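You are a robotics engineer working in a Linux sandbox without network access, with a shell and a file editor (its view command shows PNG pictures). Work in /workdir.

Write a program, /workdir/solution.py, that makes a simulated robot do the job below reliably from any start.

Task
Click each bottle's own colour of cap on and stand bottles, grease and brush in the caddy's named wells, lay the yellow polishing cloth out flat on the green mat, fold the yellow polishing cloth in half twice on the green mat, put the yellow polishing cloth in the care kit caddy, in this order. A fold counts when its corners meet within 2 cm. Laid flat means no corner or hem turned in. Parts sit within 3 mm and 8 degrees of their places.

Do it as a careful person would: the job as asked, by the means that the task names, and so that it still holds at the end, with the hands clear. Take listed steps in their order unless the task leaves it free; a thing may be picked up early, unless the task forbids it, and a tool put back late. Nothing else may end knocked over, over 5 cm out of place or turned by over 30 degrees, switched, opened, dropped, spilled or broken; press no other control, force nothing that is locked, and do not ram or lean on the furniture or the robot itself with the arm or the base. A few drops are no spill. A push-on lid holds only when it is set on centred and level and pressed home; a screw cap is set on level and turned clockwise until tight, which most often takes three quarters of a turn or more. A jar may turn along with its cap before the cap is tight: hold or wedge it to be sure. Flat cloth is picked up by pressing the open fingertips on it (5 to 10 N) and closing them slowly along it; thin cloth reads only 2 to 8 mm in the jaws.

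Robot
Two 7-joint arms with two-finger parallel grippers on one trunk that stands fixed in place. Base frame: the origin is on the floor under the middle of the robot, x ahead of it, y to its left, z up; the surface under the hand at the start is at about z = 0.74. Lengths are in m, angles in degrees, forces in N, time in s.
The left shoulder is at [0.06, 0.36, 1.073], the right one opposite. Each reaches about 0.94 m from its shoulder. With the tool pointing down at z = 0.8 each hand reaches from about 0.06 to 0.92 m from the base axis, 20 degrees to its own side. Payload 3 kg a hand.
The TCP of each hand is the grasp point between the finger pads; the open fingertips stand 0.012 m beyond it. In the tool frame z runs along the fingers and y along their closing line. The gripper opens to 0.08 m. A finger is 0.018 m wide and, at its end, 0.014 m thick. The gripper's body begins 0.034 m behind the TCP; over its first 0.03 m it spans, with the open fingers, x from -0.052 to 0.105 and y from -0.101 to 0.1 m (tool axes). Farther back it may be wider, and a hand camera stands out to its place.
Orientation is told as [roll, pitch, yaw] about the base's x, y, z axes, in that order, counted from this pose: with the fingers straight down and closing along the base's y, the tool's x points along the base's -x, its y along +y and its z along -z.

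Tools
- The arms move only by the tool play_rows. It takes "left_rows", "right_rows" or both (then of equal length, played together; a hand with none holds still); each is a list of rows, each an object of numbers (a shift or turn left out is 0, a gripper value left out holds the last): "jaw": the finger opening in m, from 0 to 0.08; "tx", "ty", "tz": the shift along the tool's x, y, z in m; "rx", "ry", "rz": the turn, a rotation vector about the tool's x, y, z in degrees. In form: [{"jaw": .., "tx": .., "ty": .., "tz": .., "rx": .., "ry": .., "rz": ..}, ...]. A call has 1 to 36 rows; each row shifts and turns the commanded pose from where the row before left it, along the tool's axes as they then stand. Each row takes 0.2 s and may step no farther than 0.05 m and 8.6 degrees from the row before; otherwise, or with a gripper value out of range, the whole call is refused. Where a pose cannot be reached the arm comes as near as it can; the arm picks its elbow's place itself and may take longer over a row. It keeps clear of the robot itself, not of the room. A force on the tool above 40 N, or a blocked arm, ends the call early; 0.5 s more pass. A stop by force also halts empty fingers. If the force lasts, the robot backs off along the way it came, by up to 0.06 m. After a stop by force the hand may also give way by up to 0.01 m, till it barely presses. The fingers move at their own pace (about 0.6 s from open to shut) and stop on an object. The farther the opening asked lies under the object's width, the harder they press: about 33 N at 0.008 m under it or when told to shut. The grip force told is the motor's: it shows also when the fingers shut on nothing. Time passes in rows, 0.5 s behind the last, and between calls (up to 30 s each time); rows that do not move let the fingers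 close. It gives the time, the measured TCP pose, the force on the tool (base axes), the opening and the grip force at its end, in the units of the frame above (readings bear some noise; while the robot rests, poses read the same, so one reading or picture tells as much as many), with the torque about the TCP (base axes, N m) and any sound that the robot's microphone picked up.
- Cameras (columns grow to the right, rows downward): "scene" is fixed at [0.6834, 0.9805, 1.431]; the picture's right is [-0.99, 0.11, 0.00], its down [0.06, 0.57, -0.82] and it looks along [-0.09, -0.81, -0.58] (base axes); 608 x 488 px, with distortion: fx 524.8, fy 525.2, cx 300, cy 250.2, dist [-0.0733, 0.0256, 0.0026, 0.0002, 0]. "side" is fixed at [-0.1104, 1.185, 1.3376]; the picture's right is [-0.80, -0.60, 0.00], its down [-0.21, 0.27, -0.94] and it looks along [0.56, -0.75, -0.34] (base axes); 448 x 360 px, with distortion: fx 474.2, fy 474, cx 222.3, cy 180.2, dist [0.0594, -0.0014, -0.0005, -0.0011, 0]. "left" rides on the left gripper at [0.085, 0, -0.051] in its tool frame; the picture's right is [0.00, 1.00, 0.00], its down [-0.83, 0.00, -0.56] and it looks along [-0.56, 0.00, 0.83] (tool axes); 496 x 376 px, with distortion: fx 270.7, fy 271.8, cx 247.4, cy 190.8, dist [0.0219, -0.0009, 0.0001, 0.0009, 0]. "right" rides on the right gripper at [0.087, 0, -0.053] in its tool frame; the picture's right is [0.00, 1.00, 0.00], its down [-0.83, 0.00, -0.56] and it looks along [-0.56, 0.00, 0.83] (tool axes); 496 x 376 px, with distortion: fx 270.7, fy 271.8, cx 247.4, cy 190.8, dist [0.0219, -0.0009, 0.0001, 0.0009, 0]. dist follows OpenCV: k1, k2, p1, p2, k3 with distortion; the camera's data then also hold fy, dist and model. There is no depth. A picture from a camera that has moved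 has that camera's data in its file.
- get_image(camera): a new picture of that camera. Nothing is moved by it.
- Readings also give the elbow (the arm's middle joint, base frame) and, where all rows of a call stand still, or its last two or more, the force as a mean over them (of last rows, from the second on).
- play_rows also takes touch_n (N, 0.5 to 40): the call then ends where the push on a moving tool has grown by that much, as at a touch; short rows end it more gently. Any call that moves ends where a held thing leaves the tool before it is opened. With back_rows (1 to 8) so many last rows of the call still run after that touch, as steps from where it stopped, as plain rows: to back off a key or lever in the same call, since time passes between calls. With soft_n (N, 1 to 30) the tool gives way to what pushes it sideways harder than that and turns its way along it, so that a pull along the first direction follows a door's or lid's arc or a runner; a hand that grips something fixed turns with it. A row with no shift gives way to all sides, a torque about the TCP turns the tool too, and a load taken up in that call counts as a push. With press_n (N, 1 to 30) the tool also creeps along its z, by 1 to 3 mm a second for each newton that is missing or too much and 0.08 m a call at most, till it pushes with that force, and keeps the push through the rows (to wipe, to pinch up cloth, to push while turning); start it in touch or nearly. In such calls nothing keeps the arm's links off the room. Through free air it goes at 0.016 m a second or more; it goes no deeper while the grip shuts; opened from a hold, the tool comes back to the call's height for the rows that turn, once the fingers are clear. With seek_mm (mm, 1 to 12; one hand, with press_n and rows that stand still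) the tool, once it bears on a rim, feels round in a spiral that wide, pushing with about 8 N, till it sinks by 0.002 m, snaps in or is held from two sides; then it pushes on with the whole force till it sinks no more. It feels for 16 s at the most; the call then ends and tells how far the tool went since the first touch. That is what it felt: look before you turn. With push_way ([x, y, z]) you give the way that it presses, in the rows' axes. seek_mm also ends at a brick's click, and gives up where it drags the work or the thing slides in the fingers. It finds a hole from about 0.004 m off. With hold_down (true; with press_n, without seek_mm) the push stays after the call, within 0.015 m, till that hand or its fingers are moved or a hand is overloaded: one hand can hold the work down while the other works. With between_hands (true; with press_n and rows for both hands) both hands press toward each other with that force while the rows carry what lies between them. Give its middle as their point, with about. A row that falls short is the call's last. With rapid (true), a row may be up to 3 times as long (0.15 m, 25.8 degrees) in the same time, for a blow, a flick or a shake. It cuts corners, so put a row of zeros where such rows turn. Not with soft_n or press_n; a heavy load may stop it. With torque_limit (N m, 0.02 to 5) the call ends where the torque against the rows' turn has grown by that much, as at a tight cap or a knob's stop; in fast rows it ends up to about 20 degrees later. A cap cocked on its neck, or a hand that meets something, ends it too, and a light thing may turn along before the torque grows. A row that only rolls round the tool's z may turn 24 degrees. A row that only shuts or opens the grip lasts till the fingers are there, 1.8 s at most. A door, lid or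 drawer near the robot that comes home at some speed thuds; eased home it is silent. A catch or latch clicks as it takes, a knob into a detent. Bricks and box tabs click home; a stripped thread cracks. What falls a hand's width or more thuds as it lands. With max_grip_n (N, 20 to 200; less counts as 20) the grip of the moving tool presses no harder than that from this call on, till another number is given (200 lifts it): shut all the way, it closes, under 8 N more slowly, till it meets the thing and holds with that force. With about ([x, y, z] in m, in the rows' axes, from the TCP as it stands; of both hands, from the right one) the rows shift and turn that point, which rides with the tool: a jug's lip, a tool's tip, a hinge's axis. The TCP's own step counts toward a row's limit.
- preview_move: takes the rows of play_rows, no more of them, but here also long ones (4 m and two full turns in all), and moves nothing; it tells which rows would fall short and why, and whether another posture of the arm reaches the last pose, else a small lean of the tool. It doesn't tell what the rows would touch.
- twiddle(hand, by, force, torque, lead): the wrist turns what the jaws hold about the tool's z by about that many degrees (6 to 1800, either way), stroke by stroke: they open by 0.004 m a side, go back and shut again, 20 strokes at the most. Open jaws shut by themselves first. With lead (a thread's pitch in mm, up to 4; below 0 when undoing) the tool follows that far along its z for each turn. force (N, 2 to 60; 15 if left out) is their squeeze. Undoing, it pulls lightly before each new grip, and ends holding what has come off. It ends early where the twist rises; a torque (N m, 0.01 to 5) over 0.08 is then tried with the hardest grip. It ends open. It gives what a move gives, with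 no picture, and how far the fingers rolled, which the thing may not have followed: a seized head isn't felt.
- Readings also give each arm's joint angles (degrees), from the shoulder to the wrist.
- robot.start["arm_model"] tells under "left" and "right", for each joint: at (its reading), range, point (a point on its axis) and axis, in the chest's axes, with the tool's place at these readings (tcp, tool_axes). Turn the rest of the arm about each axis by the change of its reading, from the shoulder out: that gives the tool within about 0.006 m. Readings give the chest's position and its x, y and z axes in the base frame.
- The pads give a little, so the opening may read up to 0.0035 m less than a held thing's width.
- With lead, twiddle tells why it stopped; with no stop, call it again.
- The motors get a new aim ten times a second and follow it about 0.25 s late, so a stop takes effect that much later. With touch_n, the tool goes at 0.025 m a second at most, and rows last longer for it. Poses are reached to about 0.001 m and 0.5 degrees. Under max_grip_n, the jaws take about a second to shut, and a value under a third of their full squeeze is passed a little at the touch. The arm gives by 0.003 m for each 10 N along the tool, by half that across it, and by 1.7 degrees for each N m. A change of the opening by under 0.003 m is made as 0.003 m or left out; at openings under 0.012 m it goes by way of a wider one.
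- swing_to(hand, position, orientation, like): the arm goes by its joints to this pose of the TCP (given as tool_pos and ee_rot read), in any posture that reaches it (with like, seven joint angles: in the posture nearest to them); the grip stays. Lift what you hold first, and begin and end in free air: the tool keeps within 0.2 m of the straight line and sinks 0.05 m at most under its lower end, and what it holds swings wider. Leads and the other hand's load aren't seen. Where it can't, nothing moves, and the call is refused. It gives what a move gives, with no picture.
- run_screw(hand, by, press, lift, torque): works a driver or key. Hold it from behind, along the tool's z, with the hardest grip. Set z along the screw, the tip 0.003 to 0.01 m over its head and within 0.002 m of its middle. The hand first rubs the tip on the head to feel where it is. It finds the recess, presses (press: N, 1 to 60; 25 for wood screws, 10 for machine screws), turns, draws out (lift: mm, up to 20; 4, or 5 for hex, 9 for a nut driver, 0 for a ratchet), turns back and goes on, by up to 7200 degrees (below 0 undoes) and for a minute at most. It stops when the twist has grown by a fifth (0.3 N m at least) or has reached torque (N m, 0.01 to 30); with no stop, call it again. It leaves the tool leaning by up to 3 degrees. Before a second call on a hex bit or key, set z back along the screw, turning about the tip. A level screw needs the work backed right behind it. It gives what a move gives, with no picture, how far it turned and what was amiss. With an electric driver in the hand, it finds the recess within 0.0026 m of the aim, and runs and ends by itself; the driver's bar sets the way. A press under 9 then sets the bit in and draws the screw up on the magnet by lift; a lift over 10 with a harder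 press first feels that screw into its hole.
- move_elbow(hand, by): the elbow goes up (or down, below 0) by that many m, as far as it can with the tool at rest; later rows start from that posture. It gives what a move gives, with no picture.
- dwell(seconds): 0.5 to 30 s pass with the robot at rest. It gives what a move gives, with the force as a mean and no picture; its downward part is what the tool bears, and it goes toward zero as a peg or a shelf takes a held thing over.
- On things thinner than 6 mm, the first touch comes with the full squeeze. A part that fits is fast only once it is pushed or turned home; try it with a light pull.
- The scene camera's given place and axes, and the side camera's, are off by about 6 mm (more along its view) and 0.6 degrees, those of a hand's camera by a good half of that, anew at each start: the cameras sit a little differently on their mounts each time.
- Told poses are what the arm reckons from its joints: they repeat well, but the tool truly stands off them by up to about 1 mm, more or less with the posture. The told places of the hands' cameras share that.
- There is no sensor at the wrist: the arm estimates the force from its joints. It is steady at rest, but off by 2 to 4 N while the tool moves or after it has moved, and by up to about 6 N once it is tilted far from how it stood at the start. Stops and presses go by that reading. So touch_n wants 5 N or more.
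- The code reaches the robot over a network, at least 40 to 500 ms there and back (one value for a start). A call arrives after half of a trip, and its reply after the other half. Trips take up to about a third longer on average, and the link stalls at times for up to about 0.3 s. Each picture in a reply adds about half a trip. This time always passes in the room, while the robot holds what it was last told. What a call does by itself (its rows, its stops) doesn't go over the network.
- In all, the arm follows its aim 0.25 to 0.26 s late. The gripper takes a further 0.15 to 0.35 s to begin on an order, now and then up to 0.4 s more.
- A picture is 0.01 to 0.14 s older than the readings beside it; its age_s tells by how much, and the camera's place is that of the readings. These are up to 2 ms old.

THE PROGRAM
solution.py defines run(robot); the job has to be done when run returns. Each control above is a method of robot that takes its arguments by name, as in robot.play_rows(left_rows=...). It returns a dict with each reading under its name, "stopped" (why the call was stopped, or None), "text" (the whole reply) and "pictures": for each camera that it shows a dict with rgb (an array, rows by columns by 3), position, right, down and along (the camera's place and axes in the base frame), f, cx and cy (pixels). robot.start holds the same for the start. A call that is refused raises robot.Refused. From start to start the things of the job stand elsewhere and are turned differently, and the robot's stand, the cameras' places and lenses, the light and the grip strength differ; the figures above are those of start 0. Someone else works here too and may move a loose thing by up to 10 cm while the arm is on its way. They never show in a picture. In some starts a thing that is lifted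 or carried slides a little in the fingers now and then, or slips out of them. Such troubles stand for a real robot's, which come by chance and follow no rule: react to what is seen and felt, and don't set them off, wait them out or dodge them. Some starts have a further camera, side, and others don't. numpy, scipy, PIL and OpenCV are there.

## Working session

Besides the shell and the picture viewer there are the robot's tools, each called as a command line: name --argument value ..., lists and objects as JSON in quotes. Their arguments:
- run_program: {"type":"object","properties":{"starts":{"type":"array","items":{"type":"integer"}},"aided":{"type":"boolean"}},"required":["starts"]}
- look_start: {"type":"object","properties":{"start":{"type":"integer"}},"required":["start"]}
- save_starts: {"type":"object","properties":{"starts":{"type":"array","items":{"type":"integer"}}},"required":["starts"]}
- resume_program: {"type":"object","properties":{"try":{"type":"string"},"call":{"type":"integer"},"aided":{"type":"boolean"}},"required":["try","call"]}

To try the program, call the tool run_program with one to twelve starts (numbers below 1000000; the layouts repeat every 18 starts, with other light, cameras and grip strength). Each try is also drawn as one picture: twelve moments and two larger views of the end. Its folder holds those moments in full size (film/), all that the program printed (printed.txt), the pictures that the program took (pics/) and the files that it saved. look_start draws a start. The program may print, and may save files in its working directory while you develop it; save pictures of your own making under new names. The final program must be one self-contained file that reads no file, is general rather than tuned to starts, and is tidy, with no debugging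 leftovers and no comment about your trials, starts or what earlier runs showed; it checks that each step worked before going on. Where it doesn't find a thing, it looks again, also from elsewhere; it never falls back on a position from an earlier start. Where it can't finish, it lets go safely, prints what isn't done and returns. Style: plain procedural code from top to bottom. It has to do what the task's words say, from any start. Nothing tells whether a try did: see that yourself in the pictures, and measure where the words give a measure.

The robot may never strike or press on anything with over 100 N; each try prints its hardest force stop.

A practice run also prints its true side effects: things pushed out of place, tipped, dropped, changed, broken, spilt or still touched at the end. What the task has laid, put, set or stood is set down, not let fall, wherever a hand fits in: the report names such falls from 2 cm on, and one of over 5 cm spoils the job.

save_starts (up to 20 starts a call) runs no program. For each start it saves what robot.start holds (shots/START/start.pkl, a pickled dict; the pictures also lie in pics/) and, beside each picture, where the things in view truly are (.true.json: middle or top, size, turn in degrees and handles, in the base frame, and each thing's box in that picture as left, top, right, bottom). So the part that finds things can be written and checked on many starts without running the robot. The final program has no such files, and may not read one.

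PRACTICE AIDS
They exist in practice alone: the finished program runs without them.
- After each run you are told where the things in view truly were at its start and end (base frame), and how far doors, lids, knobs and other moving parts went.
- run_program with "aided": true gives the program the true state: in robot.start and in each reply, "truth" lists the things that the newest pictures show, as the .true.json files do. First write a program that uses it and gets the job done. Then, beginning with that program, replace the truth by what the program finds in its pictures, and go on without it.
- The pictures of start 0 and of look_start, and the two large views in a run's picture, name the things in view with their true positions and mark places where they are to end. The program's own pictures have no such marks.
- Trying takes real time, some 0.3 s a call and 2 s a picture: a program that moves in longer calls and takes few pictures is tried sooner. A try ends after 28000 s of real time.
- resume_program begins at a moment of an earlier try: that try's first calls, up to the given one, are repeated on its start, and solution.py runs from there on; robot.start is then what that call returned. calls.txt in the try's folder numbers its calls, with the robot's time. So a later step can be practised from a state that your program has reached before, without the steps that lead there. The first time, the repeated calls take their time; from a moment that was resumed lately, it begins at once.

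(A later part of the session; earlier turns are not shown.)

```bash
cd /workdir && tail -n +331 src/p2_vision.py; grep -n "floor_at" src/p1_motion.py src/p3_parts.py src/p4_cloth.py
```

```text
        edges, free = edge_field(np.log(rgb + 20).transpose(2, 0, 1), 0.04), cv2.erode(free, disc(2))
        for score, yaw in zip(scores, yaws):
            canvas = silhouette(view, grid[margin:-margin, margin:-margin], level, name, foot, yaw, fallen)
            model, coloured = edge_field([canvas > 0, canvas > 1], 0.3), (canvas > (name != 'grease')).astype(np.float32)
            score += 0.8 * cv2.matchTemplate(edges * free[..., None], model, cv2.TM_CCORR) / (np.linalg.norm(model, axis=2).sum() + 1)
            score += 0.2 * cv2.matchTemplate(colour * free, coloured, cv2.TM_CCORR) / (coloured.sum() + 1)
    turn, row, column = np.unravel_index(scores.argmax(), scores.shape)
    return scores.max() / len(views), foot + [(column - margin) * cell, (row - margin) * cell, 0], float(yaws[turn])


def fit_attitude(views, name, near, reach):
    """How well a part near some place fits some views, standing or fallen; its place and yaw, and whether it has fallen."""
    fits, standing = [], np.arange(0, 180, 8) if name == 'brush' else [0]
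    for fallen, yaws in [(False, standing)] + [(True, first + np.arange(0, 88, 8)) for first in range(0, 360, 90)]:
        _, foot, yaw = fit_edges(views, name, near, yaws, fallen, reach, 0.002)
        fits.append((*fit_edges(views, name, foot, yaw + np.arange(-8, 9, 2) if len(yaws) > 1 else yaws, fallen, 0.005, 0.001), fallen))
    return max(fits, key=lambda fit: fit[0])


def lid_yaw(views, foot, yaw):
    """The yaw toward the fallen grease tub's lid, going by whether the end that shows best has red print on it."""
    view, yaw = max(itertools.product(views, (yaw, yaw + 180)), key=lambda pair: unit(pair[0]['at'] - foot)[:2] @ heading(pair[1]))
    end = cv2.convexHull(project(view, foot + outline('grease', [(part_height('grease'), 0.014)], yaw, True)).astype(np.int32))
    red, green, _ = cv2.GaussianBlur(view['rgb'], (0, 0), 1.0)[cv2.fillConvexPoly(np.zeros(view['free'].shape), end, 1.0) > 0].T
    redness = np.log((red + 10) / (green + 10))
    return yaw if len(red) and np.percentile(redness, 95) - np.median(redness) > 0.06 else yaw + 180


def view_middle(view):
    """The point of the bench in the middle of what a hand's camera sees past the fingers."""
    return on_level(view, [[view['lens'][0, 2], 0.35 * len(view['free'])]], TABLE)[0]


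def part_guesses(view, name):
    """The places on the bench where a view may show a part, each with a yaw."""
    if name == 'grease':
        guesses = [fit_lid(view, at_height(view_middle(view), TABLE), 0.33, 0.002)[1:]]
    else:
        mask = cv2.morphologyEx((view[PARTS[name]['colour']] * view['free'] > 0.5).astype(np.uint8), cv2.MORPH_OPEN, disc(1))
        level = TABLE + 0.8 * PARTS[name].get('seat', part_height(name))
        boxes = [rectangle(on_level(view, pixels, level)) for pixels in blobs(mask, 25)]
        guesses = [(middle, yaw) for middle, yaw, length, _ in boxes if length < 0.13]
    return [(at_height(middle, floor_at(middle)), yaw) for middle, yaw in guesses if on_bench(middle)]


def find_part(view, name):
    """The best fit of a part in a view; None if it isn't there. A fallen part is only sought where it was last seen."""
    if name in world['fallen']:
        foot, yaw = world['parts'][name]
        best = fit_edges([view], name, foot, yaw + np.arange(-16, 17, 2), True, 0.02, 0.001)
        return best if best[0] > 0.45 else None
    fits = [fit_part(view, name, foot, yaw, 0.02, 0.001) for foot, yaw in part_guesses(view, name)]
    fits = [fit_part(view, name, at_height(foot, floor_at(foot)), yaw, 0.003) for score, foot, yaw in fits if score > 0.4]
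    best = max(fits, key=lambda fit: fit[0], default=None)
    if best and name == 'grease':
        expected = name in world['parts'] and distance(best[1], world['parts'][name][0]) < 0.015
        return best if best[0] > (0.72 if expected else 0.82) else None
    return best if best and best[0] > 0.55 else None


def on_bench(point, beyond=0.05):
    u, v = bench_coords(point)
    return -0.7 < u < 0.25 and world['wall'] < v < MAT_SIZE[1] / 2 + beyond


def caddy_coords(points):
    caddy = world['caddy']
    return (np.asarray(points)[..., :2] - caddy[:2]) @ np.array([heading(caddy[2]), heading(caddy[2] + 90)]).T


def floor_at(point, fallen=False):
    """The height of what a part would stand on at a point, or lie on if it has fallen."""
    if 'caddy' in world and (np.abs(caddy_coords(point)) < CADDY_SIZE / 2).all():
        return CADDY_TOP if fallen and np.abs(caddy_coords(point) - TRAY).max() > TRAY_HALF else CADDY_FLOOR
    return MAT_TOP if (np.abs(bench_coords(point)) < MAT_SIZE / 2).all() else TABLE


# ---------------------------------------------------------------- finding the cloth

def find_cloth(view, level=CLOTH_LEVEL):
    """The cloth's outline (anticlockwise, a point every 2 mm), its area, middle and corners; None if it isn't seen."""
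    grid = make_grid(view_middle(view), 0, 0.4, 0.4, 0.001)
    yellow, free = from_above(view, grid, level, 'yellow', 'free')
    mask = cv2.morphologyEx((yellow * free > 0.5).astype(np.uint8), cv2.MORPH_CLOSE, disc(1))
    contours = cv2.findContours(cv2.morphologyEx(mask, cv2.MORPH_OPEN, disc(1)), cv2.RETR_EXTERNAL, cv2.CHAIN_APPROX_NONE)[0]
    contour = max(contours, key=cv2.contourArea, default=None)
    if contour is None or cv2.contourArea(contour) < 2000:
        return None
    cells = contour[::1 if cv2.contourArea(contour, True) > 0 else -1, 0].astype(float)
    cells = np.mean([np.roll(cells, k, axis=0) for k in (-1, 0, 1)], axis=0)
    way = np.cumsum(np.linalg.norm(cells - np.roll(cells, 1, axis=0), axis=1))
    cells = np.column_stack([np.interp(np.arange(0, way[-1], 2), way, axis, period=way[-1]) for axis in cells.T])
    clear = cv2.erode((free > 0.5).astype(np.uint8), disc(4), borderValue=0)[tuple(np.round(cells).astype(int).T[::-1])] > 0
    moments, points = cv2.moments(contour), grid_points(grid, cells)
    return {'view': view, 'outline': points, 'whole': clear.all(), 'area': moments['m00'] * 1e-6, 'corners': find_corners(points, clear),
            'middle': grid_points(grid, [moments['m10'] / moments['m00'], moments['m01'] / moments['m00']])}


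def fit_line(points):
    """A point of the line through some points, its direction from the first to the last, and their scatter round it."""
    _, spread, axes = np.linalg.svd(points - points.mean(axis=0))
    return points.mean(axis=0), axes[0] * np.sign(axes[0] @ (points[-1] - points[0])), spread[1] / np.sqrt(len(points))


def find_corners(outline, clear):
    """The tips of an outline, each with how much it looks like a corner of the cloth itself: square, sharp and straight."""
    ahead, behind = ((np.roll(outline, k, axis=0) - outline).T for k in (-8, 8))
    angles = (angle_of(behind) - angle_of(ahead)) % 360
    corners = []
    for k in np.flatnonzero((angles < 145) & (angles <= np.min([np.roll(angles, k) for k in range(-7, 8)], axis=0))):
        if clear[np.arange(k - 8, k + 9) % len(clear)].all():
            (a, first, bent_a), (b, second, bent_b) = (fit_line(outline[(k + way * np.arange(2, 14)) % len(outline)]) for way in (1, -1))
            angle = (angle_of(second) - angle_of(first)) % 360
            meet = a + first * np.linalg.lstsq(np.column_stack([first, -second]), b - a, rcond=None)[0][0]
            blunt = np.linalg.norm(outline - meet, axis=1).min()
            flaws = ((angle - 90) / 22) ** 2 + (max(blunt - 0.0012, 0) / 0.002) ** 2 + ((bent_a + bent_b) / 0.0015) ** 2
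            corners.append({'kind': 'corner', 'at': meet if blunt < 0.004 else outline[k], 'inward': heading(angle_of(first) + angle / 2),
                            'quality': float(np.exp(-flaws / 2)), 'index': k})
    return corners


def hem_flaws(cloth, a, b):
    """How little the outline, going anticlockwise from one tip to another, looks like one whole hem; under 5 it does."""
    line, outline = angle_of(b['at'] - a['at']), np.roll(cloth['outline'], -a['index'], axis=0)
    bend = np.abs((outline[:(b['index'] - a['index']) % len(outline)] - a['at']) @ heading(line + 90)).max()
    skews = wrap(np.array([angle_of(a['inward']) - 45, angle_of(b['inward']) - 135]) - line)
    shape = ((distance(a['at'], b['at']) - SIDE) / 0.012) ** 2 + (bend / 0.016) ** 2 + ((skews / 16) ** 2).sum()
    return shape + 2 - a['quality'] - b['quality']


def tip_of(outline, near, outward, reach, pull=0.0):
    """The point of an outline, within a reach of some place, that lies farthest in a direction; None if there is none.

    With some pull, the point of a straight stretch is the one abreast of the place.
    """
    points = outline[np.linalg.norm(outline - near, axis=1) < reach]
    return points[(points @ outward - pull * np.abs((points - near) @ [-outward[1], outward[0]])).argmax()] if len(points) else None


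def spot_again(view, spot, eye):
    """Where a spot on the cloth's edge lies that was first seen from an eye. It may stand up, so it is sought along that first ray."""
    cloth, foot, options = find_cloth(view), at_height(spot['at'], CLOTH_LEVEL), []
    for rise in np.arange(0.0, 0.04, 0.002) if cloth else ():
        place = on_level(view, project(view, foot + rise * (eye - foot) / (eye - foot)[2]), CLOTH_LEVEL)[0]
        tip = tip_of(cloth['outline'], place, -spot['inward'], 0.015, 0.4)
        if tip is not None:
            pixel = project(view, at_height(tip, CLOTH_LEVEL))
            options.append((distance(tip, place) + 0.15 * rise, on_level(view, pixel, CLOTH_LEVEL + rise)[0]))
    if not options:
        raise Trouble('the cloth is not where it was seen')
    return cheapest(options)[1]


def box_tips(cloth):
    """The four corners, anticlockwise, of a cloth that is roughly a rectangle; the first two share a short side."""
    middle, yaw, _, _ = rectangle(cloth['outline'])
    return [{'kind': 'corner', 'at': tip_of(cloth['outline'], middle, heading(angle), 1.0), 'inward': -heading(angle)}
            for angle in yaw + np.arange(-45, 270, 90)]


def square_corners(cloth):
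    """Where the four hems of a cloth that lies nearly flat would meet, anticlockwise, each with how far the outline falls short of it."""
    points, (middle, yaw, _, _) = cloth['outline'], rectangle(cloth['outline'])
    offsets, angles = points - middle, yaw + np.arange(0, 360, 90)
    hems = [fit_line(points[(offsets @ heading(angle) > 0.08) & (np.abs(offsets @ heading(angle + 90)) < 0.11)]) for angle in angles]
    meets = [a + first * np.linalg.lstsq(np.column_stack([first, -second]), b - a, rcond=None)[0][0]
             for (a, first, _), (b, second, _) in zip(hems, hems[1:] + hems[:1])]
    return [{'at': meet, 'inward': unit(middle - meet), 'short': np.linalg.norm(points - meet, axis=1).min()} for meet in meets]


def top_edge(view, corner, along, inward):
    """Where the top layer of a folded cloth ends short of a side: the innermost straight step in brightness that runs from near a corner.

    Gives a point of that edge and its direction; None if none shows.
    """
    cell, rows, columns = 0.0007, np.arange(-17, 72), np.arange(140)
    grid = corner + cell * (columns[None, :, None] * along + rows[:, None, None] * inward)
    rgb, yellow = from_above(view, grid, CLOTH_LEVEL, 'rgb', 'yellow')
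    inside = cv2.erode((yellow > 0.5).astype(np.float32), disc(3))
    fine, broad = (cv2.GaussianBlur(np.log(rgb.sum(axis=2) + 30) * inside, (0, 0), blur) / (cv2.GaussianBlur(inside, (0, 0), blur) + 1e-6)
                   for blur in (1, 3))
    steps = np.clip(np.gradient(fine - broad, axis=0), -0.02, 0.02) * cv2.erode(inside, disc(1))
    noise = 1.5 * np.median(np.abs(steps[inside > 0])) * np.sqrt(len(columns))
    lines = np.array(list(itertools.product(rows, np.arange(-0.25, 0.1, 0.005))))
    tracks = np.clip(np.round(lines[:, :1] + lines[:, 1:] * columns).astype(int), rows[0], rows[-1])
    edges = []
    for _ in range(3):
        scores = steps[tracks - rows[0], columns].sum(axis=1)
        if scores.max() > max([11 * noise] + [0.4 * score for _, _, score in edges]):
            edges.append((*lines[scores.argmax()], scores.max()))
            steps[np.abs(rows[:, None] - tracks[scores.argmax()]) < 5] = 0
    depth, slant, _ = max(edges, default=(None, None, None))
    return None if depth is None else (corner + cell * depth * inward, unit(along + slant * inward))


def corner_gap(cloth):
    """The way from the top corner of the twice folded cloth to the farthest of its other corners that shows."""
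    points, yaw = cloth['outline'], rectangle(cloth['outline'])[1]
    along, inward = (heading(spine + wrap(yaw - spine, 90)) for spine in world['spines'])
    corner = tip_of(points, cloth['middle'], -along - inward, 1.0)
    tips = [tip_of(points, corner, -heading(angle) @ [inward, along], 0.06) for angle in (20, 45, 70)]
    edge = top_edge(cloth['view'], corner, along, inward)
    if edge:
        across = unit(inward - (inward @ edge[1]) * edge[1])
        offsets = points - edge[0] - 0.002 * across
        tips.insert(0, points[(np.abs(offsets @ across) + 0.02 * np.abs(offsets @ edge[1])).argmin()] - 0.002 * across)
    return max((tip - tips[0] for tip in tips), key=np.linalg.norm)
src/p3_parts.py:266:        level = all(floor_at(spot + 0.025 * heading(angle)) == floor_at(spot) != CADDY_FLOOR for angle in range(0, 360, 45))
src/p3_parts.py:267:        place = at_height(spot, floor_at(spot)), bearing('left', spot) + LYING_YAW if ready else bearing(hand, spot) - turn
src/p4_cloth.py:59:            point, yaws = at_height(point, floor_at(point) + TIP), closing + turn + np.array([-90, 90])
src/p4_cloth.py:161:        move_hands({hand: [shifted(aims[hand], dz=min(floor_at(aims[hand][:2]) + 0.025 - aims[hand][2], 0.0))] for hand in holders},
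src/p4_cloth.py:494:    if floor_at(cloth['middle']) == CADDY_FLOOR or not cheapest(options):
```

```bash
cd /workdir && cat src/p3_parts.py
```

```text
# ---------------------------------------------------------------- looking about

def viewpoint(hand, target, span, yaws=range(-90, 91, 30), tilts=(-20, -10, 0, 10, 20, 30)):
    """The cost and the pose of a hand whose camera looks at a point from a span away; None if there is none."""
    options = []
    for turn, tilt in itertools.product(yaws, tilts):
        axes = tool_axes(tilted(target, bearing(hand, target) + turn, tilt))
        pose = tilted(target - axes @ (span * SIGHT_LINE + CAMERA_AT), bearing(hand, target) + turn, tilt)
        if can_reach(hand, pose) and distance(pose, shoulder(hand)) > 0.25 and room_gap(pose) > 0.03 and unhindered(hand, pose, 0.07):
            options.append(((tilt - tilts[0]) / 20 + abs(turn) / 60 + 2 * distance(pose, shoulder(hand)), pose))
    return cheapest(options)


def look_at(target, span, hands=HANDS, **choices):
    """Takes a picture of a point with the hand that does it most easily."""
    options = [(option, hand) for hand in hands for option in [viewpoint(hand, target, span, **choices)] if option]
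    if not options:
        raise Trouble('no camera can be brought over that place')
    (_, pose), hand = min(options, key=lambda option: option[0][0])
    travel(hand, pose, CARRY_Z if hand in world['held'] else TRAVEL_Z, jaw=None if hand in world['held'] else 0.08)
    return look(hand)


def note_heaps(view):
    """Keeps a height map of the crumpled fabric on the bench."""
    free, *colours = from_above(view, world['heap_grid'], TABLE + 0.02, 'free', *world['heaps'])
    seen = (free > 0.5) & (np.linalg.norm(world['heap_grid'] - view['at'][:2], axis=2) < 1.2 * (view['at'][2] - TABLE))
    for heights, colour in zip(world['heaps'].values(), colours):
        mask = cv2.morphologyEx((colour > 0.5).astype(np.uint8), cv2.MORPH_CLOSE, disc(2))
        mask = cv2.morphologyEx(mask, cv2.MORPH_OPEN, disc(1))
        heights[seen] = np.minimum(0.012 * cv2.distanceTransform(mask, cv2.DIST_L2, 3), 0.065)[seen]


def note_things(view, wanted=None):
    """Takes in where a view shows the caddy and the loose parts. Gives the names of those seen."""
    seen = set()
    if view['camera'] in world['held']:
        view = hiding(view, skin(*held_part(view['camera'])), 8)
    found = find_caddy(view, view_middle(view), min(view['at'][2] - TABLE, 0.33))
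    if found:
        world['caddy'] = found[0]
        world['parts'].update({name: well_place(name) for name in world['stowed']})
        seen.add('caddy')
    for name in PARTS:
        gone = name in world['stowed'] or name in [held[0] for held in world['held'].values()]
        if not gone and not world['capped'].get(name.removesuffix(' cap') if name.endswith(' cap') else None):
            fit = find_part(view, name)
            if fit and (fit[0] > 0.7 or name == wanted or name not in world['parts']):
                world['parts'][name] = fit[1:]
                seen.add(name)
        if name in world['parts'] and (name in seen or name in world['stowed']):
            view = hiding(view, skin(name, *world['parts'][name]))
    return seen


def bench_views():
    """Views of the bench from more and more places."""
    for u, v, span in LOOKOUTS:
        try:
            view = look_at(bench_point(u, v), span, [hand for hand in HANDS if hand in world['held']] or HANDS)
        except Trouble as trouble:
            print(f'Could not look at the bench from one place: {trouble}.')
            continue
        note_heaps(view)
        yield view


def search(*names):
    """Looks over the bench till the named things have all been seen."""
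    missing = set(names)
    for count, view in enumerate(bench_views()):
        missing -= note_things(view)
        if not missing and (count or len(names) == 1):
            return
    raise Trouble('could not find the ' + ' or the '.join(sorted(missing)))


def without_others(view, name):
    for other, place in world['parts'].items():
        view = view if other == name else hiding(view, skin(other, *place), 1)
    return view


def has_fallen(name):
    """Seeks a part that may have been dropped or knocked over, and tells by two close views whether it lies on its side."""
    world['fallen'].discard(name)
    for view in bench_views():
        view = without_others(view, name)
        fits = [fit_attitude([view], name, near, 0.06) for near, _ in part_guesses(view, name)[:4]]
        score, foot, _, _ = max(fits, key=lambda fit: fit[0], default=(0, None, None, None))
        if score > 0.55:
            views = [without_others(look_at(foot + [0, 0, 0.02], 0.22, yaws=yaws, tilts=(10, 0, 20, 30)), name)
                     for yaws in ((40, 60, 20, 0), (-40, -60, -20, 0))]
            score, foot, yaw, fallen = fit_attitude(views, name, foot, 0.04)
        if score > 0.55:
            world['parts'][name] = foot, lid_yaw(views, foot, yaw) if fallen and name == 'grease' else yaw
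            world['fallen'] |= {name} if fallen else set()
            return fallen
    return False


def calibrate(hand):
    """Learns how a hand's camera sits on its mount by looking at the caddy's labels from several sides."""
    sightings = []
    for turn, span in ((0, 0.27), (-70, 0.2), (-150, 0.24), (70, 0.2)):
        target = at_height(caddy_points(world['caddy'], (0.0, -0.035)), CADDY_TOP)
        turns = [(turn + slack) * (1 if hand == 'left' else -1) for slack in (0, 20, -20)]
        if viewpoint(hand, target, span, turns, (0, 10)):
            view = look_at(target, span, [hand], yaws=turns, tilts=(0, 10))
            found = find_caddy(view, target)
            if found:
                world['caddy'] = found[0]
                sightings.append((view, found[1]))
    mount, error = fit_mount(sightings, world['caddy']) if len(sightings) > 2 else (None, np.inf)
    if error > 0.7:
        raise Trouble('the views of the caddy do not agree')
    mounts[hand] = mount


def clutter(*but):
    """Points on everything that stands on the bench, but for the named parts and heaps."""
    local = make_grid(np.zeros(2), 0, *CADDY_SIZE / 2, 0.009).reshape(-1, 2)
    local = local[np.abs(local - TRAY).max(axis=1) > TRAY_HALF]
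    points = [np.column_stack([caddy_points(world['caddy'], local), np.full(len(local), CADDY_TOP)])]
    points += [skin(name, *place) for name, place in world['parts'].items() if name not in but]
    points += [np.dstack([world['heap_grid'], TABLE + heights])[heights > 0]
               for colour, heights in world['heaps'].items() if colour not in but]
    return np.concatenate(points)


# ---------------------------------------------------------------- handling the parts

def well_place(name):
    return at_height(caddy_points(world['caddy'], WELLS[name]), CADDY_FLOOR), world['caddy'][2] + 90


def seat_place(bottle):
    return world['parts'][bottle][0] + [0, 0, PARTS[bottle]['seat']], 0.0


def grip_height(name):
    """How far above its foot a part is gripped: a capped bottle by its cap, an open one under its shoulder."""
    if 'seat' in PARTS[name] and not world['capped'].get(name):
        return part_height(name) - 0.028
    return 0.0345 if name in ('brush', 'grease') else part_height(name) - 0.003


def grip_width(name, turn=0):
    """How wide a part is in the jaws; a fallen one is gripped from foot to top when the hand is turned across it."""
    if name in world['fallen']:
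        return part_height(name) if turn == 90 else BRUSH_LENGTH if name == 'brush' else 2 * foot_radius(name)
    return 2 * (CAP_RADIUS if world['capped'].get(name) else foot_radius(name))


def fallen_poses(hand, name, place, slack, tilts):
    """The ways to hold a fallen part at a place, each as its cost and its pose. The hand may brush fabric if it must."""
    foot, yaw = place
    turns = [world['held'][hand][4]] if hand in world['held'] else (0, 180) if name in BOTTLES else (0, 180, 90)
    for turn, tilt, soft in itertools.product(turns, tilts, ((), world['heaps'])):
        along = 0.0 if turn == 90 else PARTS[name]['waist'] - part_height(name) / 2
        waist = at_height(foot[:2] + along * heading(yaw), foot[2] + max(foot_radius(name), 0.015))
        point, jaw = waist - 0.006 * tool_axes(tilted(waist, yaw, tilt))[:, 2], grip_width(name, turn) + slack
        if not (turn and tilt):
            for cost, pose in poses_at(hand, point, [yaw + turn], jaw, clutter(name, *soft), [tilt], skin(name, foot, yaw)):
                yield cost + 4 * len(soft), pose


def pose_for(hand, name, place, slack, tilts=(0,), but=()):
    """The cost and the pose of a hand that holds a part at a place, with some slack in its jaws; or None."""
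    if name in world['fallen']:
        return cheapest(fallen_poses(hand, name, place, slack, tilts))
    foot, yaw = place
    jaw, points, own = grip_width(name) + slack, clutter(name, *but), skin(name, foot, yaw)
    yaws = (yaw, yaw + 180) if name == 'brush' else world['mat_yaw'] + np.arange(0, 360, 10)
    heights = [world['held'][hand][1]] if hand in world['held'] else grip_height(name) + np.array([0.0, 0.0045])
    return cheapest((cost + rank, pose) for rank, height in enumerate(heights)
                    for cost, pose in poses_at(hand, foot + [0, 0, height], yaws, jaw, points, tilts, own))


def held_part(hand):
    """The name, foot and yaw of the part in a hand."""
    name, height, _, _, turn = world['held'][hand]
    return name, measured(hand)[0] - [0, 0, height], aims[hand][3] - turn


def hover(hand, pose):
    travel(hand, make_pose(at_height(pose, CARRY_Z if hand in world['held'] else TRAVEL_Z - 0.02), pose[3], pose[4:]),
           CARRY_Z if hand in world['held'] else TRAVEL_Z, jaw=None if hand in world['held'] else 0.06)


def aim_at(hand, wanted, plan):
    """Hovers over a planned pose and looks again, till the plan stands. Gives the pose and the last view."""
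    for _ in range(4):
        option = plan()
        if option is None:
            raise Trouble(f'the {hand} hand has no way to the {wanted}')
        hover(hand, option[1])
        view = look(hand)
        note_heaps(hiding(view, skin(*held_part(hand)), 8) if hand in world['held'] else view)
        check_hold(hand)
        if wanted not in note_things(view, wanted):
            search(wanted)
            continue
        option = plan()
        if option and distance(option[1], aims[hand]) < 0.02 and abs(option[1][3] - aims[hand][3]) < 25:
            return option[1], view
    raise Trouble(f'the {wanted} is not where it was seen')


def check_hold(hand):
    if hand in world['held'] and abs(width(hand) - world['held'][hand][2]) > 0.004:
        raise Trouble(f"the {world['held'][hand][0]} has slipped")


def come_over(hand, pose, clear):
    move(hand, make_pose(at_height(pose, aims[hand][2]), pose[3], pose[4:]), shifted(pose, dz=clear), step=0.025)


def lower(hand, pose, clear, beyond, force=5):
    """Goes down to some way above a pose, then on past it till something is touched. Gives how far above it that was."""
    come_over(hand, pose, clear)
    move(hand, shifted(pose, dz=-beyond), step=0.004, touch_n=force)
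    return measured(hand)[0][2] - pose[2]


def pick(hand, name, tilts=(0,)):
    pose, _ = aim_at(hand, name, lambda: pose_for(hand, name, world['parts'][name], 0.016, tilts))
    (foot, yaw), top = world['parts'][name], skin(name, *world['parts'][name])[:, 2].max()
    turn = round(pose[3] - yaw) % 360 if name in world['fallen'] else 0
    world['handled'] = name
    set_jaws([hand], grip_width(name, turn) + 0.016)
    if lower(hand, pose, top - pose[2] + TIP + 0.008, 0.0, 7) > 0.003:
        raise Trouble(f'the fingers met something over the {name}')
    set_jaws([hand], 0.0, max_grip_n=40)
    if abs(width(hand) - grip_width(name, turn)) > 0.004:
        raise Trouble(f'the {name} is not in the fingers')
    world['held'][hand] = name, measured(hand)[0][2] - foot[2], width(hand), pose[4:] @ heading(pose[3]), turn
    del world['parts'][name]
    move(hand, shifted(pose, dz=0.03), step=0.015)
    check_hold(hand)


def let_go(hand):
    """Opens the fingers a little and draws the hand straight up."""
    name, foot, yaw = held_part(hand)
    set_jaws([hand], min(width(hand) + 0.012, 0.08))
    del world['held'][hand]
    if name in loose_parts():
        world['parts'][name] = foot, yaw
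    move(hand, shifted(aims[hand], dz=0.03), lifted(hand, shifted(aims[hand], dz=0.03), TRAVEL_Z), step=0.025)


def free_spot(hand, name, for_hands):
    """A pose, not leaning inward, in which to set the held part down with room round it, where the given hands can take it again.

    A fallen part is laid ready to be stood up, if the hand can do so.
    """
    spots = make_grid(bench_point(-0.16, -0.1), world['mat_yaw'], 0.22, 0.16, 0.02).reshape(-1, 2)
    points, (tilt, turn) = clutter(name), world['held'][hand][3:]
    room = np.array([np.linalg.norm(points[:, :2] - spot, axis=1).min() for spot in spots])
    far = np.array([max(distance(spot, shoulder(other)) for other in for_hands) for spot in spots])
    spots = spots[np.argsort(3 * np.maximum(far - 0.76, 0) + 0.05 * far - np.minimum(room, 0.09))]
    for ready, spot in itertools.product((True, False) if name in world['fallen'] else (False,), spots):
        level = all(floor_at(spot + 0.025 * heading(angle)) == floor_at(spot) != CADDY_FLOOR for angle in range(0, 360, 45))
        place = at_height(spot, floor_at(spot)), bearing('left', spot) + LYING_YAW if ready else bearing(hand, spot) - turn
        option = level and pose_for(hand, name, place, 0.016, [tilt])
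        if option and option[1][4:] @ heading(bearing(hand, spot)) > -12 and (not ready or hand == 'right' or can_stand_up(name, place)):
            return option[1]
    raise Trouble(f'there is no room for the {name}')


def set_down(hand, for_hands):
    pose = free_spot(hand, world['held'][hand][0], for_hands)
    hover(hand, pose)
    check_hold(hand)
    lower(hand, pose, 0.035, 0.008)
    let_go(hand)


def hand_for(name, place, but=()):
    """The hand that can take a part to a place. Moves it, or a part in its way, if neither can as things stand."""
    for _ in range(4):
        takes = {hand: pose_for(hand, name, world['parts'][name], 0.016) for hand in HANDS}
        puts = {hand: pose_for(hand, name, place(), 0.012, but=but) for hand in HANDS}
        costs = {hand: takes[hand][0] + puts[hand][0] for hand in HANDS if takes[hand] and puts[hand]}
        if costs:
            return min(costs, key=costs.get)
        foot = world['parts'][name][0]
        near = [other for other in (WELLS if name in world['fallen'] else BOTTLES)
                if other != name and other not in world['stowed'] and distance(world['parts'][other][0], foot) < 0.1]
        if but and any(takes.values()):
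            shift(but[0], [hand for hand in HANDS if takes[hand]][:1])
        elif near and not any(takes.values()):
            shift(min(near, key=lambda other: distance(world['parts'][other][0], foot)), ['left'])
        else:
            shift(name, [hand for hand in HANDS if puts[hand]][:1] or HANDS)
    raise Trouble(f'no hand can take the {name} to its place')


def shift(name, for_hands):
    """Moves a part to a free spot within easy reach of the given hands."""
    tilts = (0, 10, -10, 20, -20, -30)
    takes = {hand: pose_for(hand, name, world['parts'][name], 0.016, tilts) for hand in HANDS}
    costs = {hand: takes[hand][0] + 2 * (hand not in for_hands) for hand in HANDS if takes[hand]}
    if not costs:
        raise Trouble(f'no hand can get at the {name}')
    hand = min(costs, key=costs.get)
    pick(hand, name, tilts)
    set_down(hand, for_hands)


def can_stand_up(name, place):
    """Whether the left hand can take a fallen part at a place with its fingers leaning toward the part's foot."""
    return abs(wrap(place[1] - bearing('left', place[0]) - LYING_YAW)) < 35 and pose_for('left', name, place, 0.016, [TAKING_TILT])


def stand_up(name):
    """Sees that a part stands. A fallen one is taken with leaning fingers; half a turn round them then brings it upright."""
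    for _ in range(6):
        if not has_fallen(name):
            return
        if can_stand_up(name, world['parts'][name]):
            pick('left', name, [TAKING_TILT])
            world['fallen'].remove(name)
            world['held']['left'] = name, PARTS[name]['waist'] + 0.007, width('left'), STANDING_TILT, 0
            set_down('left', ['left'])
        else:
            hand_for(name, lambda: world['parts'][name])
            shift(name, ['left'])
    raise Trouble(f'the {name} will not stand up')


def click_cap(bottle):
    cap = bottle + ' cap'
    hand = hand_for(cap, lambda: seat_place(bottle), [bottle])
    pick(hand, cap)
    pose, _ = aim_at(hand, bottle, lambda: pose_for(hand, cap, seat_place(bottle), 0.012, but=[bottle]))
    world['snaps'] = 0
    if lower(hand, pose, 0.025, 0.004) > 0.006 and not world['snaps']:
        raise Trouble(f'the {cap} stopped on the nozzle')
    if not world['snaps']:
        move(hand, shifted(pose, dz=-0.01), step=0.002, touch_n=20)
    if not world['snaps']:
        raise Trouble(f'the {cap} did not click')
    world['capped'][bottle] = True
    let_go(hand)


def into_well(hand, name):
    """Lowers the held part into its well, feeling for it if the part meets the rim. Tells whether it is in."""
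    depth = CADDY_TOP - CADDY_FLOOR
    pose, _ = aim_at(hand, 'caddy', lambda: pose_for(hand, name, well_place(name), 0.012))
    come_over(hand, pose, depth + (0.05 if name in ('brush', 'grease') else 0.02))
    note_things(look(hand))
    check_hold(hand)
    foot, yaw = well_place(name)
    pose = make_pose(at_height(foot, pose[2]), pose[3] + (name == 'brush') * wrap(yaw - pose[3], 180))
    come_over(hand, pose, depth + 0.008)
    if move(hand, shifted(pose, dz=depth - 0.005), step=0.0015, touch_n=5):
        call('play_rows', **{hand + '_rows': [{}] * 3}, press_n=7, seek_mm=4)
        aims[hand] = measured_pose(hand)
    move(hand, make_pose(at_height(aims[hand], pose[2] - 0.004), pose[3]), step=0.004, touch_n=6)
    return measured(hand)[0][2] < pose[2] + 0.006


def stand_in_well(name):
    hand = hand_for(name, lambda: well_place(name))
    pick(hand, name)
    if not into_well(hand, name):
        raise Trouble(f'the {name} does not go into its well')
    let_go(hand)
    world['stowed'].add(name)
    view = look(hand)
    note_things(view)
    score, foot, _ = fit_part(view, name, *well_place(name))
    if score < 0.45 or distance(foot, well_place(name)[0]) > 0.004:
        world['stowed'].remove(name)
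        raise Trouble(f'the {name} does not stand in its well')


def back_off():
    """Parts the hands a little and raises them, the left one first, in case the arms hinder each other."""
    for hand in HANDS:
        apart = shifted(aims[hand], *0.03 * unit((shoulder(hand) - shoulder(OTHER[hand]))[:2]))
        try:
            move(hand, lifted(hand, apart, aims[hand][2] + 0.04), step=0.015)
        except Trouble as trouble:
            print(f'The {hand} arm could not back off: {trouble}.')


def recover(turning):
    """After a mishap: sets down what is held, and brings the empty hands up."""
    aims.update({hand: measured_pose(hand) for hand in HANDS})
    put_cloth_down(turning)
    for hand in HANDS:
        if hand in world['held']:
            set_jaws([hand], 0.0)
        if hand in world['held'] and width(hand) > 0.008:
            world['held'][hand] = (*world['held'][hand][:2], width(hand), *world['held'][hand][3:])
            set_down(hand, [hand])
        world['held'].pop(hand, None)
        if aims[hand][2] < TRAVEL_Z - 0.03:
            set_jaws([hand], min(width(hand) + 0.015, 0.08))
            move(hand, lifted(hand, aims[hand], TRAVEL_Z), step=0.02)
```

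```bash
cd /workdir && cat src/p1_motion.py
```

```text
# ---------------------------------------------------------------- geometry

def heading(angle):
    return np.array([np.cos(np.radians(angle)), np.sin(np.radians(angle))])


def angle_of(vector):
    return np.degrees(np.arctan2(vector[1], vector[0]))


def wrap(angle, period=360.0):
    return (angle + period / 2) % period - period / 2


def unit(vector):
    return vector / max(np.linalg.norm(vector), 1e-9)


def distance(a, b):
    """Level distance between two points."""
    return float(np.hypot(a[0] - b[0], a[1] - b[1]))


def at_height(point, z):
    return np.array([point[0], point[1], z])


def make_pose(point, yaw, lean=(0.0, 0.0)):
    return np.array([*point, yaw, *lean], float)


def tilted(point, yaw, tilt):
    """A pose that leans about the fingers' closing line; a tilt above 0 points them away from the camera."""
    return make_pose(point, yaw, tilt * heading(yaw))


def shifted(pose, dx=0.0, dy=0.0, dz=0.0):
    return pose + [dx, dy, dz, 0, 0, 0]


def tool_axes(pose):
    lean, turn = (cv2.Rodrigues(np.radians(vector))[0] for vector in ([pose[5], -pose[4], 0.0], [0.0, 0.0, pose[3]]))
    return lean @ turn @ FINGERS_DOWN


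def measured(hand):
    """The TCP and the tool's axes as they read."""
    turn = Rotation.from_euler('xyz', readings[hand + '_ee_rot'], degrees=True).as_matrix()
    return np.array(readings[hand + '_tool_pos']), turn @ FINGERS_DOWN


def measured_pose(hand):
    """The pose as it reads, with the yaw unwrapped the way the wrist is wound."""
    point, axes = measured(hand)
    lean = unit(axes[:2, 2]) * np.degrees(np.arccos(np.clip(-axes[2, 2], -1, 1)))
    yaw = angle_of(-(tool_axes(make_pose(point, 0, lean)) @ FINGERS_DOWN).T @ axes[:, 0])
    joints = readings[hand + '_joint angles']
    wound = (joints[6] - joints[0] - joints[2]) * (1 if hand == 'left' else -1)
    return make_pose(point, wound + wrap(yaw - wound), lean)


def bench_point(u, v, z=TABLE):
    """Bench axes start at the mat's middle: u runs away from the caddy, v away from the wall."""
    return at_height(world['mat'] + u * heading(world['mat_yaw']) + v * heading(world['mat_yaw'] + 90), z)


def bench_coords(points):
    axes = np.array([heading(world['mat_yaw']), heading(world['mat_yaw'] + 90)])
    return (np.asarray(points)[..., :2] - world['mat']) @ axes.T


# ---------------------------------------------------------------- what an arm can do

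def shoulder(hand):
    return np.array(readings['chest position']) + world['shoulders'][hand]


def bearing(hand, point):
    return angle_of(point[:2] - shoulder(hand)[:2])


def wrist_of(hand, point, axes):
    flange = point - HAND_LENGTH * axes[:, 2]
    arm = unit(flange - shoulder(hand))
    return flange - WRIST_OFFSET * unit(arm - (arm @ axes[:, 2]) * axes[:, 2])


def stretch(hand, pose):
    return np.linalg.norm(wrist_of(hand, pose[:3], tool_axes(pose)) - shoulder(hand))


def can_reach(hand, pose):
    twist = (pose[3] - bearing(hand, pose)) * (1 if hand == 'left' else -1)
    return 0.22 < stretch(hand, pose) <= REACH + 1e-3 and -200 <= twist <= 105


def reaching(hand, point, yaw, lean=(0.0, 0.0)):
    """A pose at a point that leans farther outward, if the reach demands it."""
    for extra in range(47):
        pose = make_pose(point, yaw, lean + extra * heading(bearing(hand, point)))
        if stretch(hand, pose) <= REACH:
            break
    return pose


def in_reach(hand, point):
    return stretch(hand, make_pose(point, 0, 45 * heading(bearing(hand, point)))) <= REACH


def yaw_choices(hand, point, yaw, period=180):
    """The yaws, a period apart, that the wrist can take at a point."""
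    side = 1 if hand == 'left' else -1
    first = bearing(hand, point) + wrap(yaw - bearing(hand, point))
    return [y for y in first + np.arange(-360, 361, period) if -200 <= (y - bearing(hand, point)) * side <= 105]


def hand_boxes(jaw):
    finger = [[[-0.009, 0.009], [jaw / 2, jaw / 2 + 0.014], [-0.01, TIP]],
              [[-0.011, 0.011], [jaw / 2, jaw / 2 + 0.027], [-0.034, -0.01]]]
    twin = [[x, [-y[1], -y[0]], z] for x, y, z in finger]
    return np.concatenate([HAND_BOXES, finger, twin])


def box_corners(pose, boxes):
    corners = np.array([corner for box in boxes for corner in itertools.product(*box)])
    return pose[:3] + corners @ tool_axes(pose).T


def gap_to_points(pose, boxes, points):
    if not len(points):
        return 1.0
    local = ((points - pose[:3]) @ tool_axes(pose))[:, None, :]
    outside = np.maximum(np.maximum(boxes[:, :, 0] - local, local - boxes[:, :, 1]), 0)
    return float(np.linalg.norm(outside, axis=2).min())


def room_gap(pose, jaw=0.08, points=()):
    """The hand's least distance from the wall, the bench top (its fingers aside) and the points."""
    body = box_corners(pose, HAND_BOXES)
    return min(body[:, 2].min() - MAT_TOP, bench_coords(body)[:, 1].min() - world['wall'] - 0.01,
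               gap_to_points(pose, hand_boxes(jaw), points))


def wrist_clears(hand, pose, points):
    """Whether the wrist, which sinks as the hand leans, stays above the points."""
    offsets = points - wrist_of(hand, pose[:3], tool_axes(pose))
    return not ((np.hypot(offsets[:, 0], offsets[:, 1]) < 0.15) & (offsets[:, 2] > -0.066)).any()


def poses_at(hand, point, yaws, jaw, points, tilts=(0,), under=(), lean=(0.0, 0.0)):
    """The ways to have the TCP at a point, come from above, each as its cost and its pose."""
    tall, points = points[points[:, 2] > TABLE + 0.07], points[np.linalg.norm(points[:, :2] - point[:2], axis=1) < 0.17]
    options = []
    for tilt, wanted in itertools.product(tilts, yaws):
        for yaw in yaw_choices(hand, point, wanted, 360):
            pose = tilted(point + [0, 0, 1e-4 * abs(tilt)], yaw, tilt) + [0, 0, 0, 0, *lean]
            if can_reach(hand, pose) and can_reach(hand, shifted(pose, dz=0.12)) and gap_to_points(pose, HAND_BOXES, under) > 0.002:
                gap = room_gap(pose, jaw, points)
                if gap > 0.003 and wrist_clears(hand, pose, tall) and unhindered(hand, pose) and unhindered(hand, shifted(pose, dz=0.12)):
                    cost = (abs(yaw - bearing(hand, point)) + 0.3 * abs(yaw - aims[hand][3])) / 120 + abs(tilt) / 10
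                    options.append((cost + 150 * max(0.02 - gap, 0), pose))
    return options


def cheapest(options):
    """Of some tuples that begin with a cost, the one that costs least; None if there is none."""
    return min((option for option in options if option and np.isfinite(option[0])), key=lambda option: option[0], default=None)


def arm_spheres(hand, pose):
    """The arm as it stands, or elbow up in another pose, with the room that the robot keeps round it: rows of x, y, z and radius."""
    axes, start = tool_axes(pose), shoulder(hand)
    wrist = wrist_of(hand, pose[:3], axes)
    span = min(np.linalg.norm(wrist - start), UPPER_ARM + FOREARM - 1e-3)
    along = unit(wrist - start)
    ahead = (span ** 2 + UPPER_ARM ** 2 - FOREARM ** 2) / (2 * span)
    elbow = start + along * ahead + unit([0, 0, 1] - along * along[2]) * np.sqrt(max(UPPER_ARM ** 2 - ahead ** 2, 0))
    if np.array_equal(pose, aims[hand]):
        elbow = np.array(readings[hand + '_elbow'])
    spheres = [[*p, 0.085] for p in np.linspace(start, elbow, 4)] + [[*p, 0.085] for p in np.linspace(elbow, wrist, 7)]
    for x, y, z, radius in ((0, 0, -0.26, 0.075), (0, 0, -0.2, 0.075), (0, 0, -0.135, 0.06), (0, -0.07, -0.07, 0.042),
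                            (0, 0, -0.07, 0.052), (0, 0.07, -0.07, 0.042), (0.088, 0, -0.06, 0.028), (0, 0, -0.01, 0.03)):
        spheres.append([*(pose[:3] + axes @ [x, y, z]), radius])
    return np.array(spheres)


def arms_gap(poses):
    a, b = (arm_spheres(hand, poses[hand]) for hand in HANDS)
    return float((np.linalg.norm(a[:, None, :3] - b[:, :3], axis=2) - a[:, 3:] - b[:, 3]).min())


# ---------------------------------------------------------------- moving

def call(control, **arguments):
    try:
        reply = getattr(robot, control)(**arguments)
    except robot.Refused as refusal:
        raise Trouble(f'{control} was refused: {refusal}')
    readings.update({name: value for name, value in reply.items() if name != 'pictures'})
    world['snaps'] += 'snap' in reply['text']
    return reply


def rows_through(hand, poses):
    point, axes = measured(hand)
    rows = []
    for pose in poses:
        next_axes = tool_axes(pose)
        step = [*(axes.T @ (pose[:3] - point)), *Rotation.from_matrix(axes.T @ next_axes).as_rotvec(degrees=True)]
        rows.append(dict(zip(('tx', 'ty', 'tz', 'rx', 'ry', 'rz'), map(float, step))))
        point, axes = pose[:3], next_axes
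    return rows


def miss(hand, pose):
    """How far the hand stands from a pose, a degree counting as 2 mm."""
    point, axes = measured(hand)
    turn = Rotation.from_matrix(axes.T @ tool_axes(pose)).magnitude()
    return np.linalg.norm(point - pose[:3]) + 0.002 * np.degrees(turn)


def move_hands(paths, step=0.04, turn=7.0, jaw=None, rest=0, **options):
    """Moves one or both hands through their waypoints. Tells whether a touch that was asked for ended it."""
    now = {hand: aims[hand] if miss(hand, aims[hand]) < 0.003 else measured_pose(hand) for hand in paths}
    poses = {hand: [] for hand in paths}
    for waypoints in zip(*paths.values()):
        legs = [goal - now[hand] for hand, goal in zip(paths, waypoints)]
        count = max(max(np.linalg.norm(leg[:3]) / step, (abs(leg[3]) + np.linalg.norm(leg[4:])) / turn) for leg in legs)
        count = max(1, int(np.ceil(count - 1e-6)))
        for hand, goal in zip(paths, waypoints):
            poses[hand] += list(np.linspace(now[hand], goal, count + 1)[1:])
            now[hand] = goal
    for hand in paths:
        poses[hand] += [now[hand]] * rest
    while any(poses.values()):
        rows = {hand + '_rows': rows_through(hand, poses[hand][:36]) for hand in paths}
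        for hand in paths:
            if jaw is not None:
                rows[hand + '_rows'][0]['jaw'] = float(jaw)
            aims[hand], poses[hand] = poses[hand][:36][-1], poses[hand][36:]
        stopped = call('play_rows', **rows, **options)['stopped']
        short = astray(paths) and ('touch_n' not in options or 'out of reach' in readings['text'])
        if short and not stopped and 'out of reach' not in readings['text']:
            stopped = call('play_rows', **{hand + '_rows': rows_through(hand, [aims[hand]]) for hand in paths})['stopped']
            short = astray(paths)
        if stopped or astray(paths):
            aims.update({hand: measured_pose(hand) for hand in paths})
        if stopped and 'as much as was asked' in stopped:
            return True
        if stopped or short:
            raise Trouble(stopped or 'an arm fell short')
    return False


def astray(hands):
    return any(miss(hand, aims[hand]) > 0.012 for hand in hands)


def move(hand, *waypoints, **options):
    return move_hands({hand: waypoints}, **options)


def set_jaws(hands, jaw, **options):
    """Opens or shuts the fingers where the hands stand."""
    stopped = call('play_rows', **{hand + '_rows': [{'jaw': float(jaw)}, {}] for hand in hands}, **options)['stopped']
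    if stopped and jaw == 0:
        aims.update({hand: measured_pose(hand) for hand in hands})
        raise Trouble(stopped)


def width(hand):
    return readings[hand + '_width']


def lifted(hand, pose, z):
    """The same pose, no lower than z, leaning more if the reach demands it."""
    return reaching(hand, at_height(pose, max(pose[2], z)), pose[3], pose[4:])


def path_gap(hand, waypoints):
    """How near a hand's arm comes to the other one on its way through some poses."""
    path = np.concatenate([np.linspace(a, b, 6)[1:] for a, b in zip([aims[hand]] + waypoints, waypoints)])
    return min(arms_gap({hand: pose, OTHER[hand]: aims[OTHER[hand]]}) for pose in path)


def unhindered(hand, pose, room=0.012):
    """Whether a pose is clear of the other arm, if that one holds the cloth and so can't make way."""
    return OTHER[hand] not in world['pinched'] or arms_gap({hand: pose, OTHER[hand]: aims[OTHER[hand]]}) > room


def make_way(hand, waypoints):
    if OTHER[hand] not in world['pinched'] and path_gap(hand, waypoints) < 0.05:
        park(OTHER[hand], [aims[hand]] + waypoints)


def travel(hand, goal, z=TRAVEL_Z, **options):
    """Up, across above everything on the bench and round the other arm, and down to the goal."""
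    if aims[hand][2] > TRAVEL_Z - 0.05:
        raise_elbow(hand)
    legs = [lifted(hand, aims[hand], z), lifted(hand, goal, z), goal]
    if distance(aims[hand], goal) < 0.02 and abs(aims[hand][3] - goal[3]) < 10:
        legs = [goal]
    make_way(hand, legs)
    if len(legs) > 1 and path_gap(hand, legs) < 0.02:
        middle = (legs[0] + legs[1]) / 2
        bends = [shifted(middle, *(aside * unit((middle - aims[OTHER[hand]])[:2]))) for aside in (0.0, 0.06, 0.12, 0.2, 0.3)]
        routes = [[legs[0], lifted(hand, bend, z), *legs[1:]] for bend in bends if in_reach(hand, bend[:3])]
        legs = max(routes or [legs], key=lambda route: min(path_gap(hand, route), 0.03))
    starts = [aims[hand]] + legs
    move(hand, *([leg for leg, start in zip(legs, starts) if np.abs(leg - start).max() > 1e-4] or [goal]), **options)


def park(hand, others):
    """Takes a hand back near its shoulder, clear of the wall and of the poses that the other hand is to take."""
    options = []
    for angle, span in itertools.product(range(-75, 76, 15), (0.3, 0.38, 0.5)):
        pose = make_pose(at_height(shoulder(hand)[:2] + span * heading(angle), TABLE + 0.36), angle)
        gap = min(arms_gap({hand: pose, OTHER[hand]: other}) for other in others)
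        options.append((min(gap, 0.22) - 5 * max(0.07 - room_gap(pose), 0) - 0.03 * distance(pose, aims[hand]) - 2e-4 * abs(angle), pose))
    goal = max(options, key=lambda option: option[0])[1]
    if miss(hand, goal) > 0.02:
        move(hand, lifted(hand, aims[hand], TRAVEL_Z + 0.05), goal)
        raise_elbow(hand)


def raise_elbow(hand, drift=45):
    """Undoes the sideways drift of the elbow that turns of the wrist bring about."""
    if abs(readings[hand + '_joint angles'][2]) > drift:
        call('move_elbow', hand=hand, by=0.3)
```

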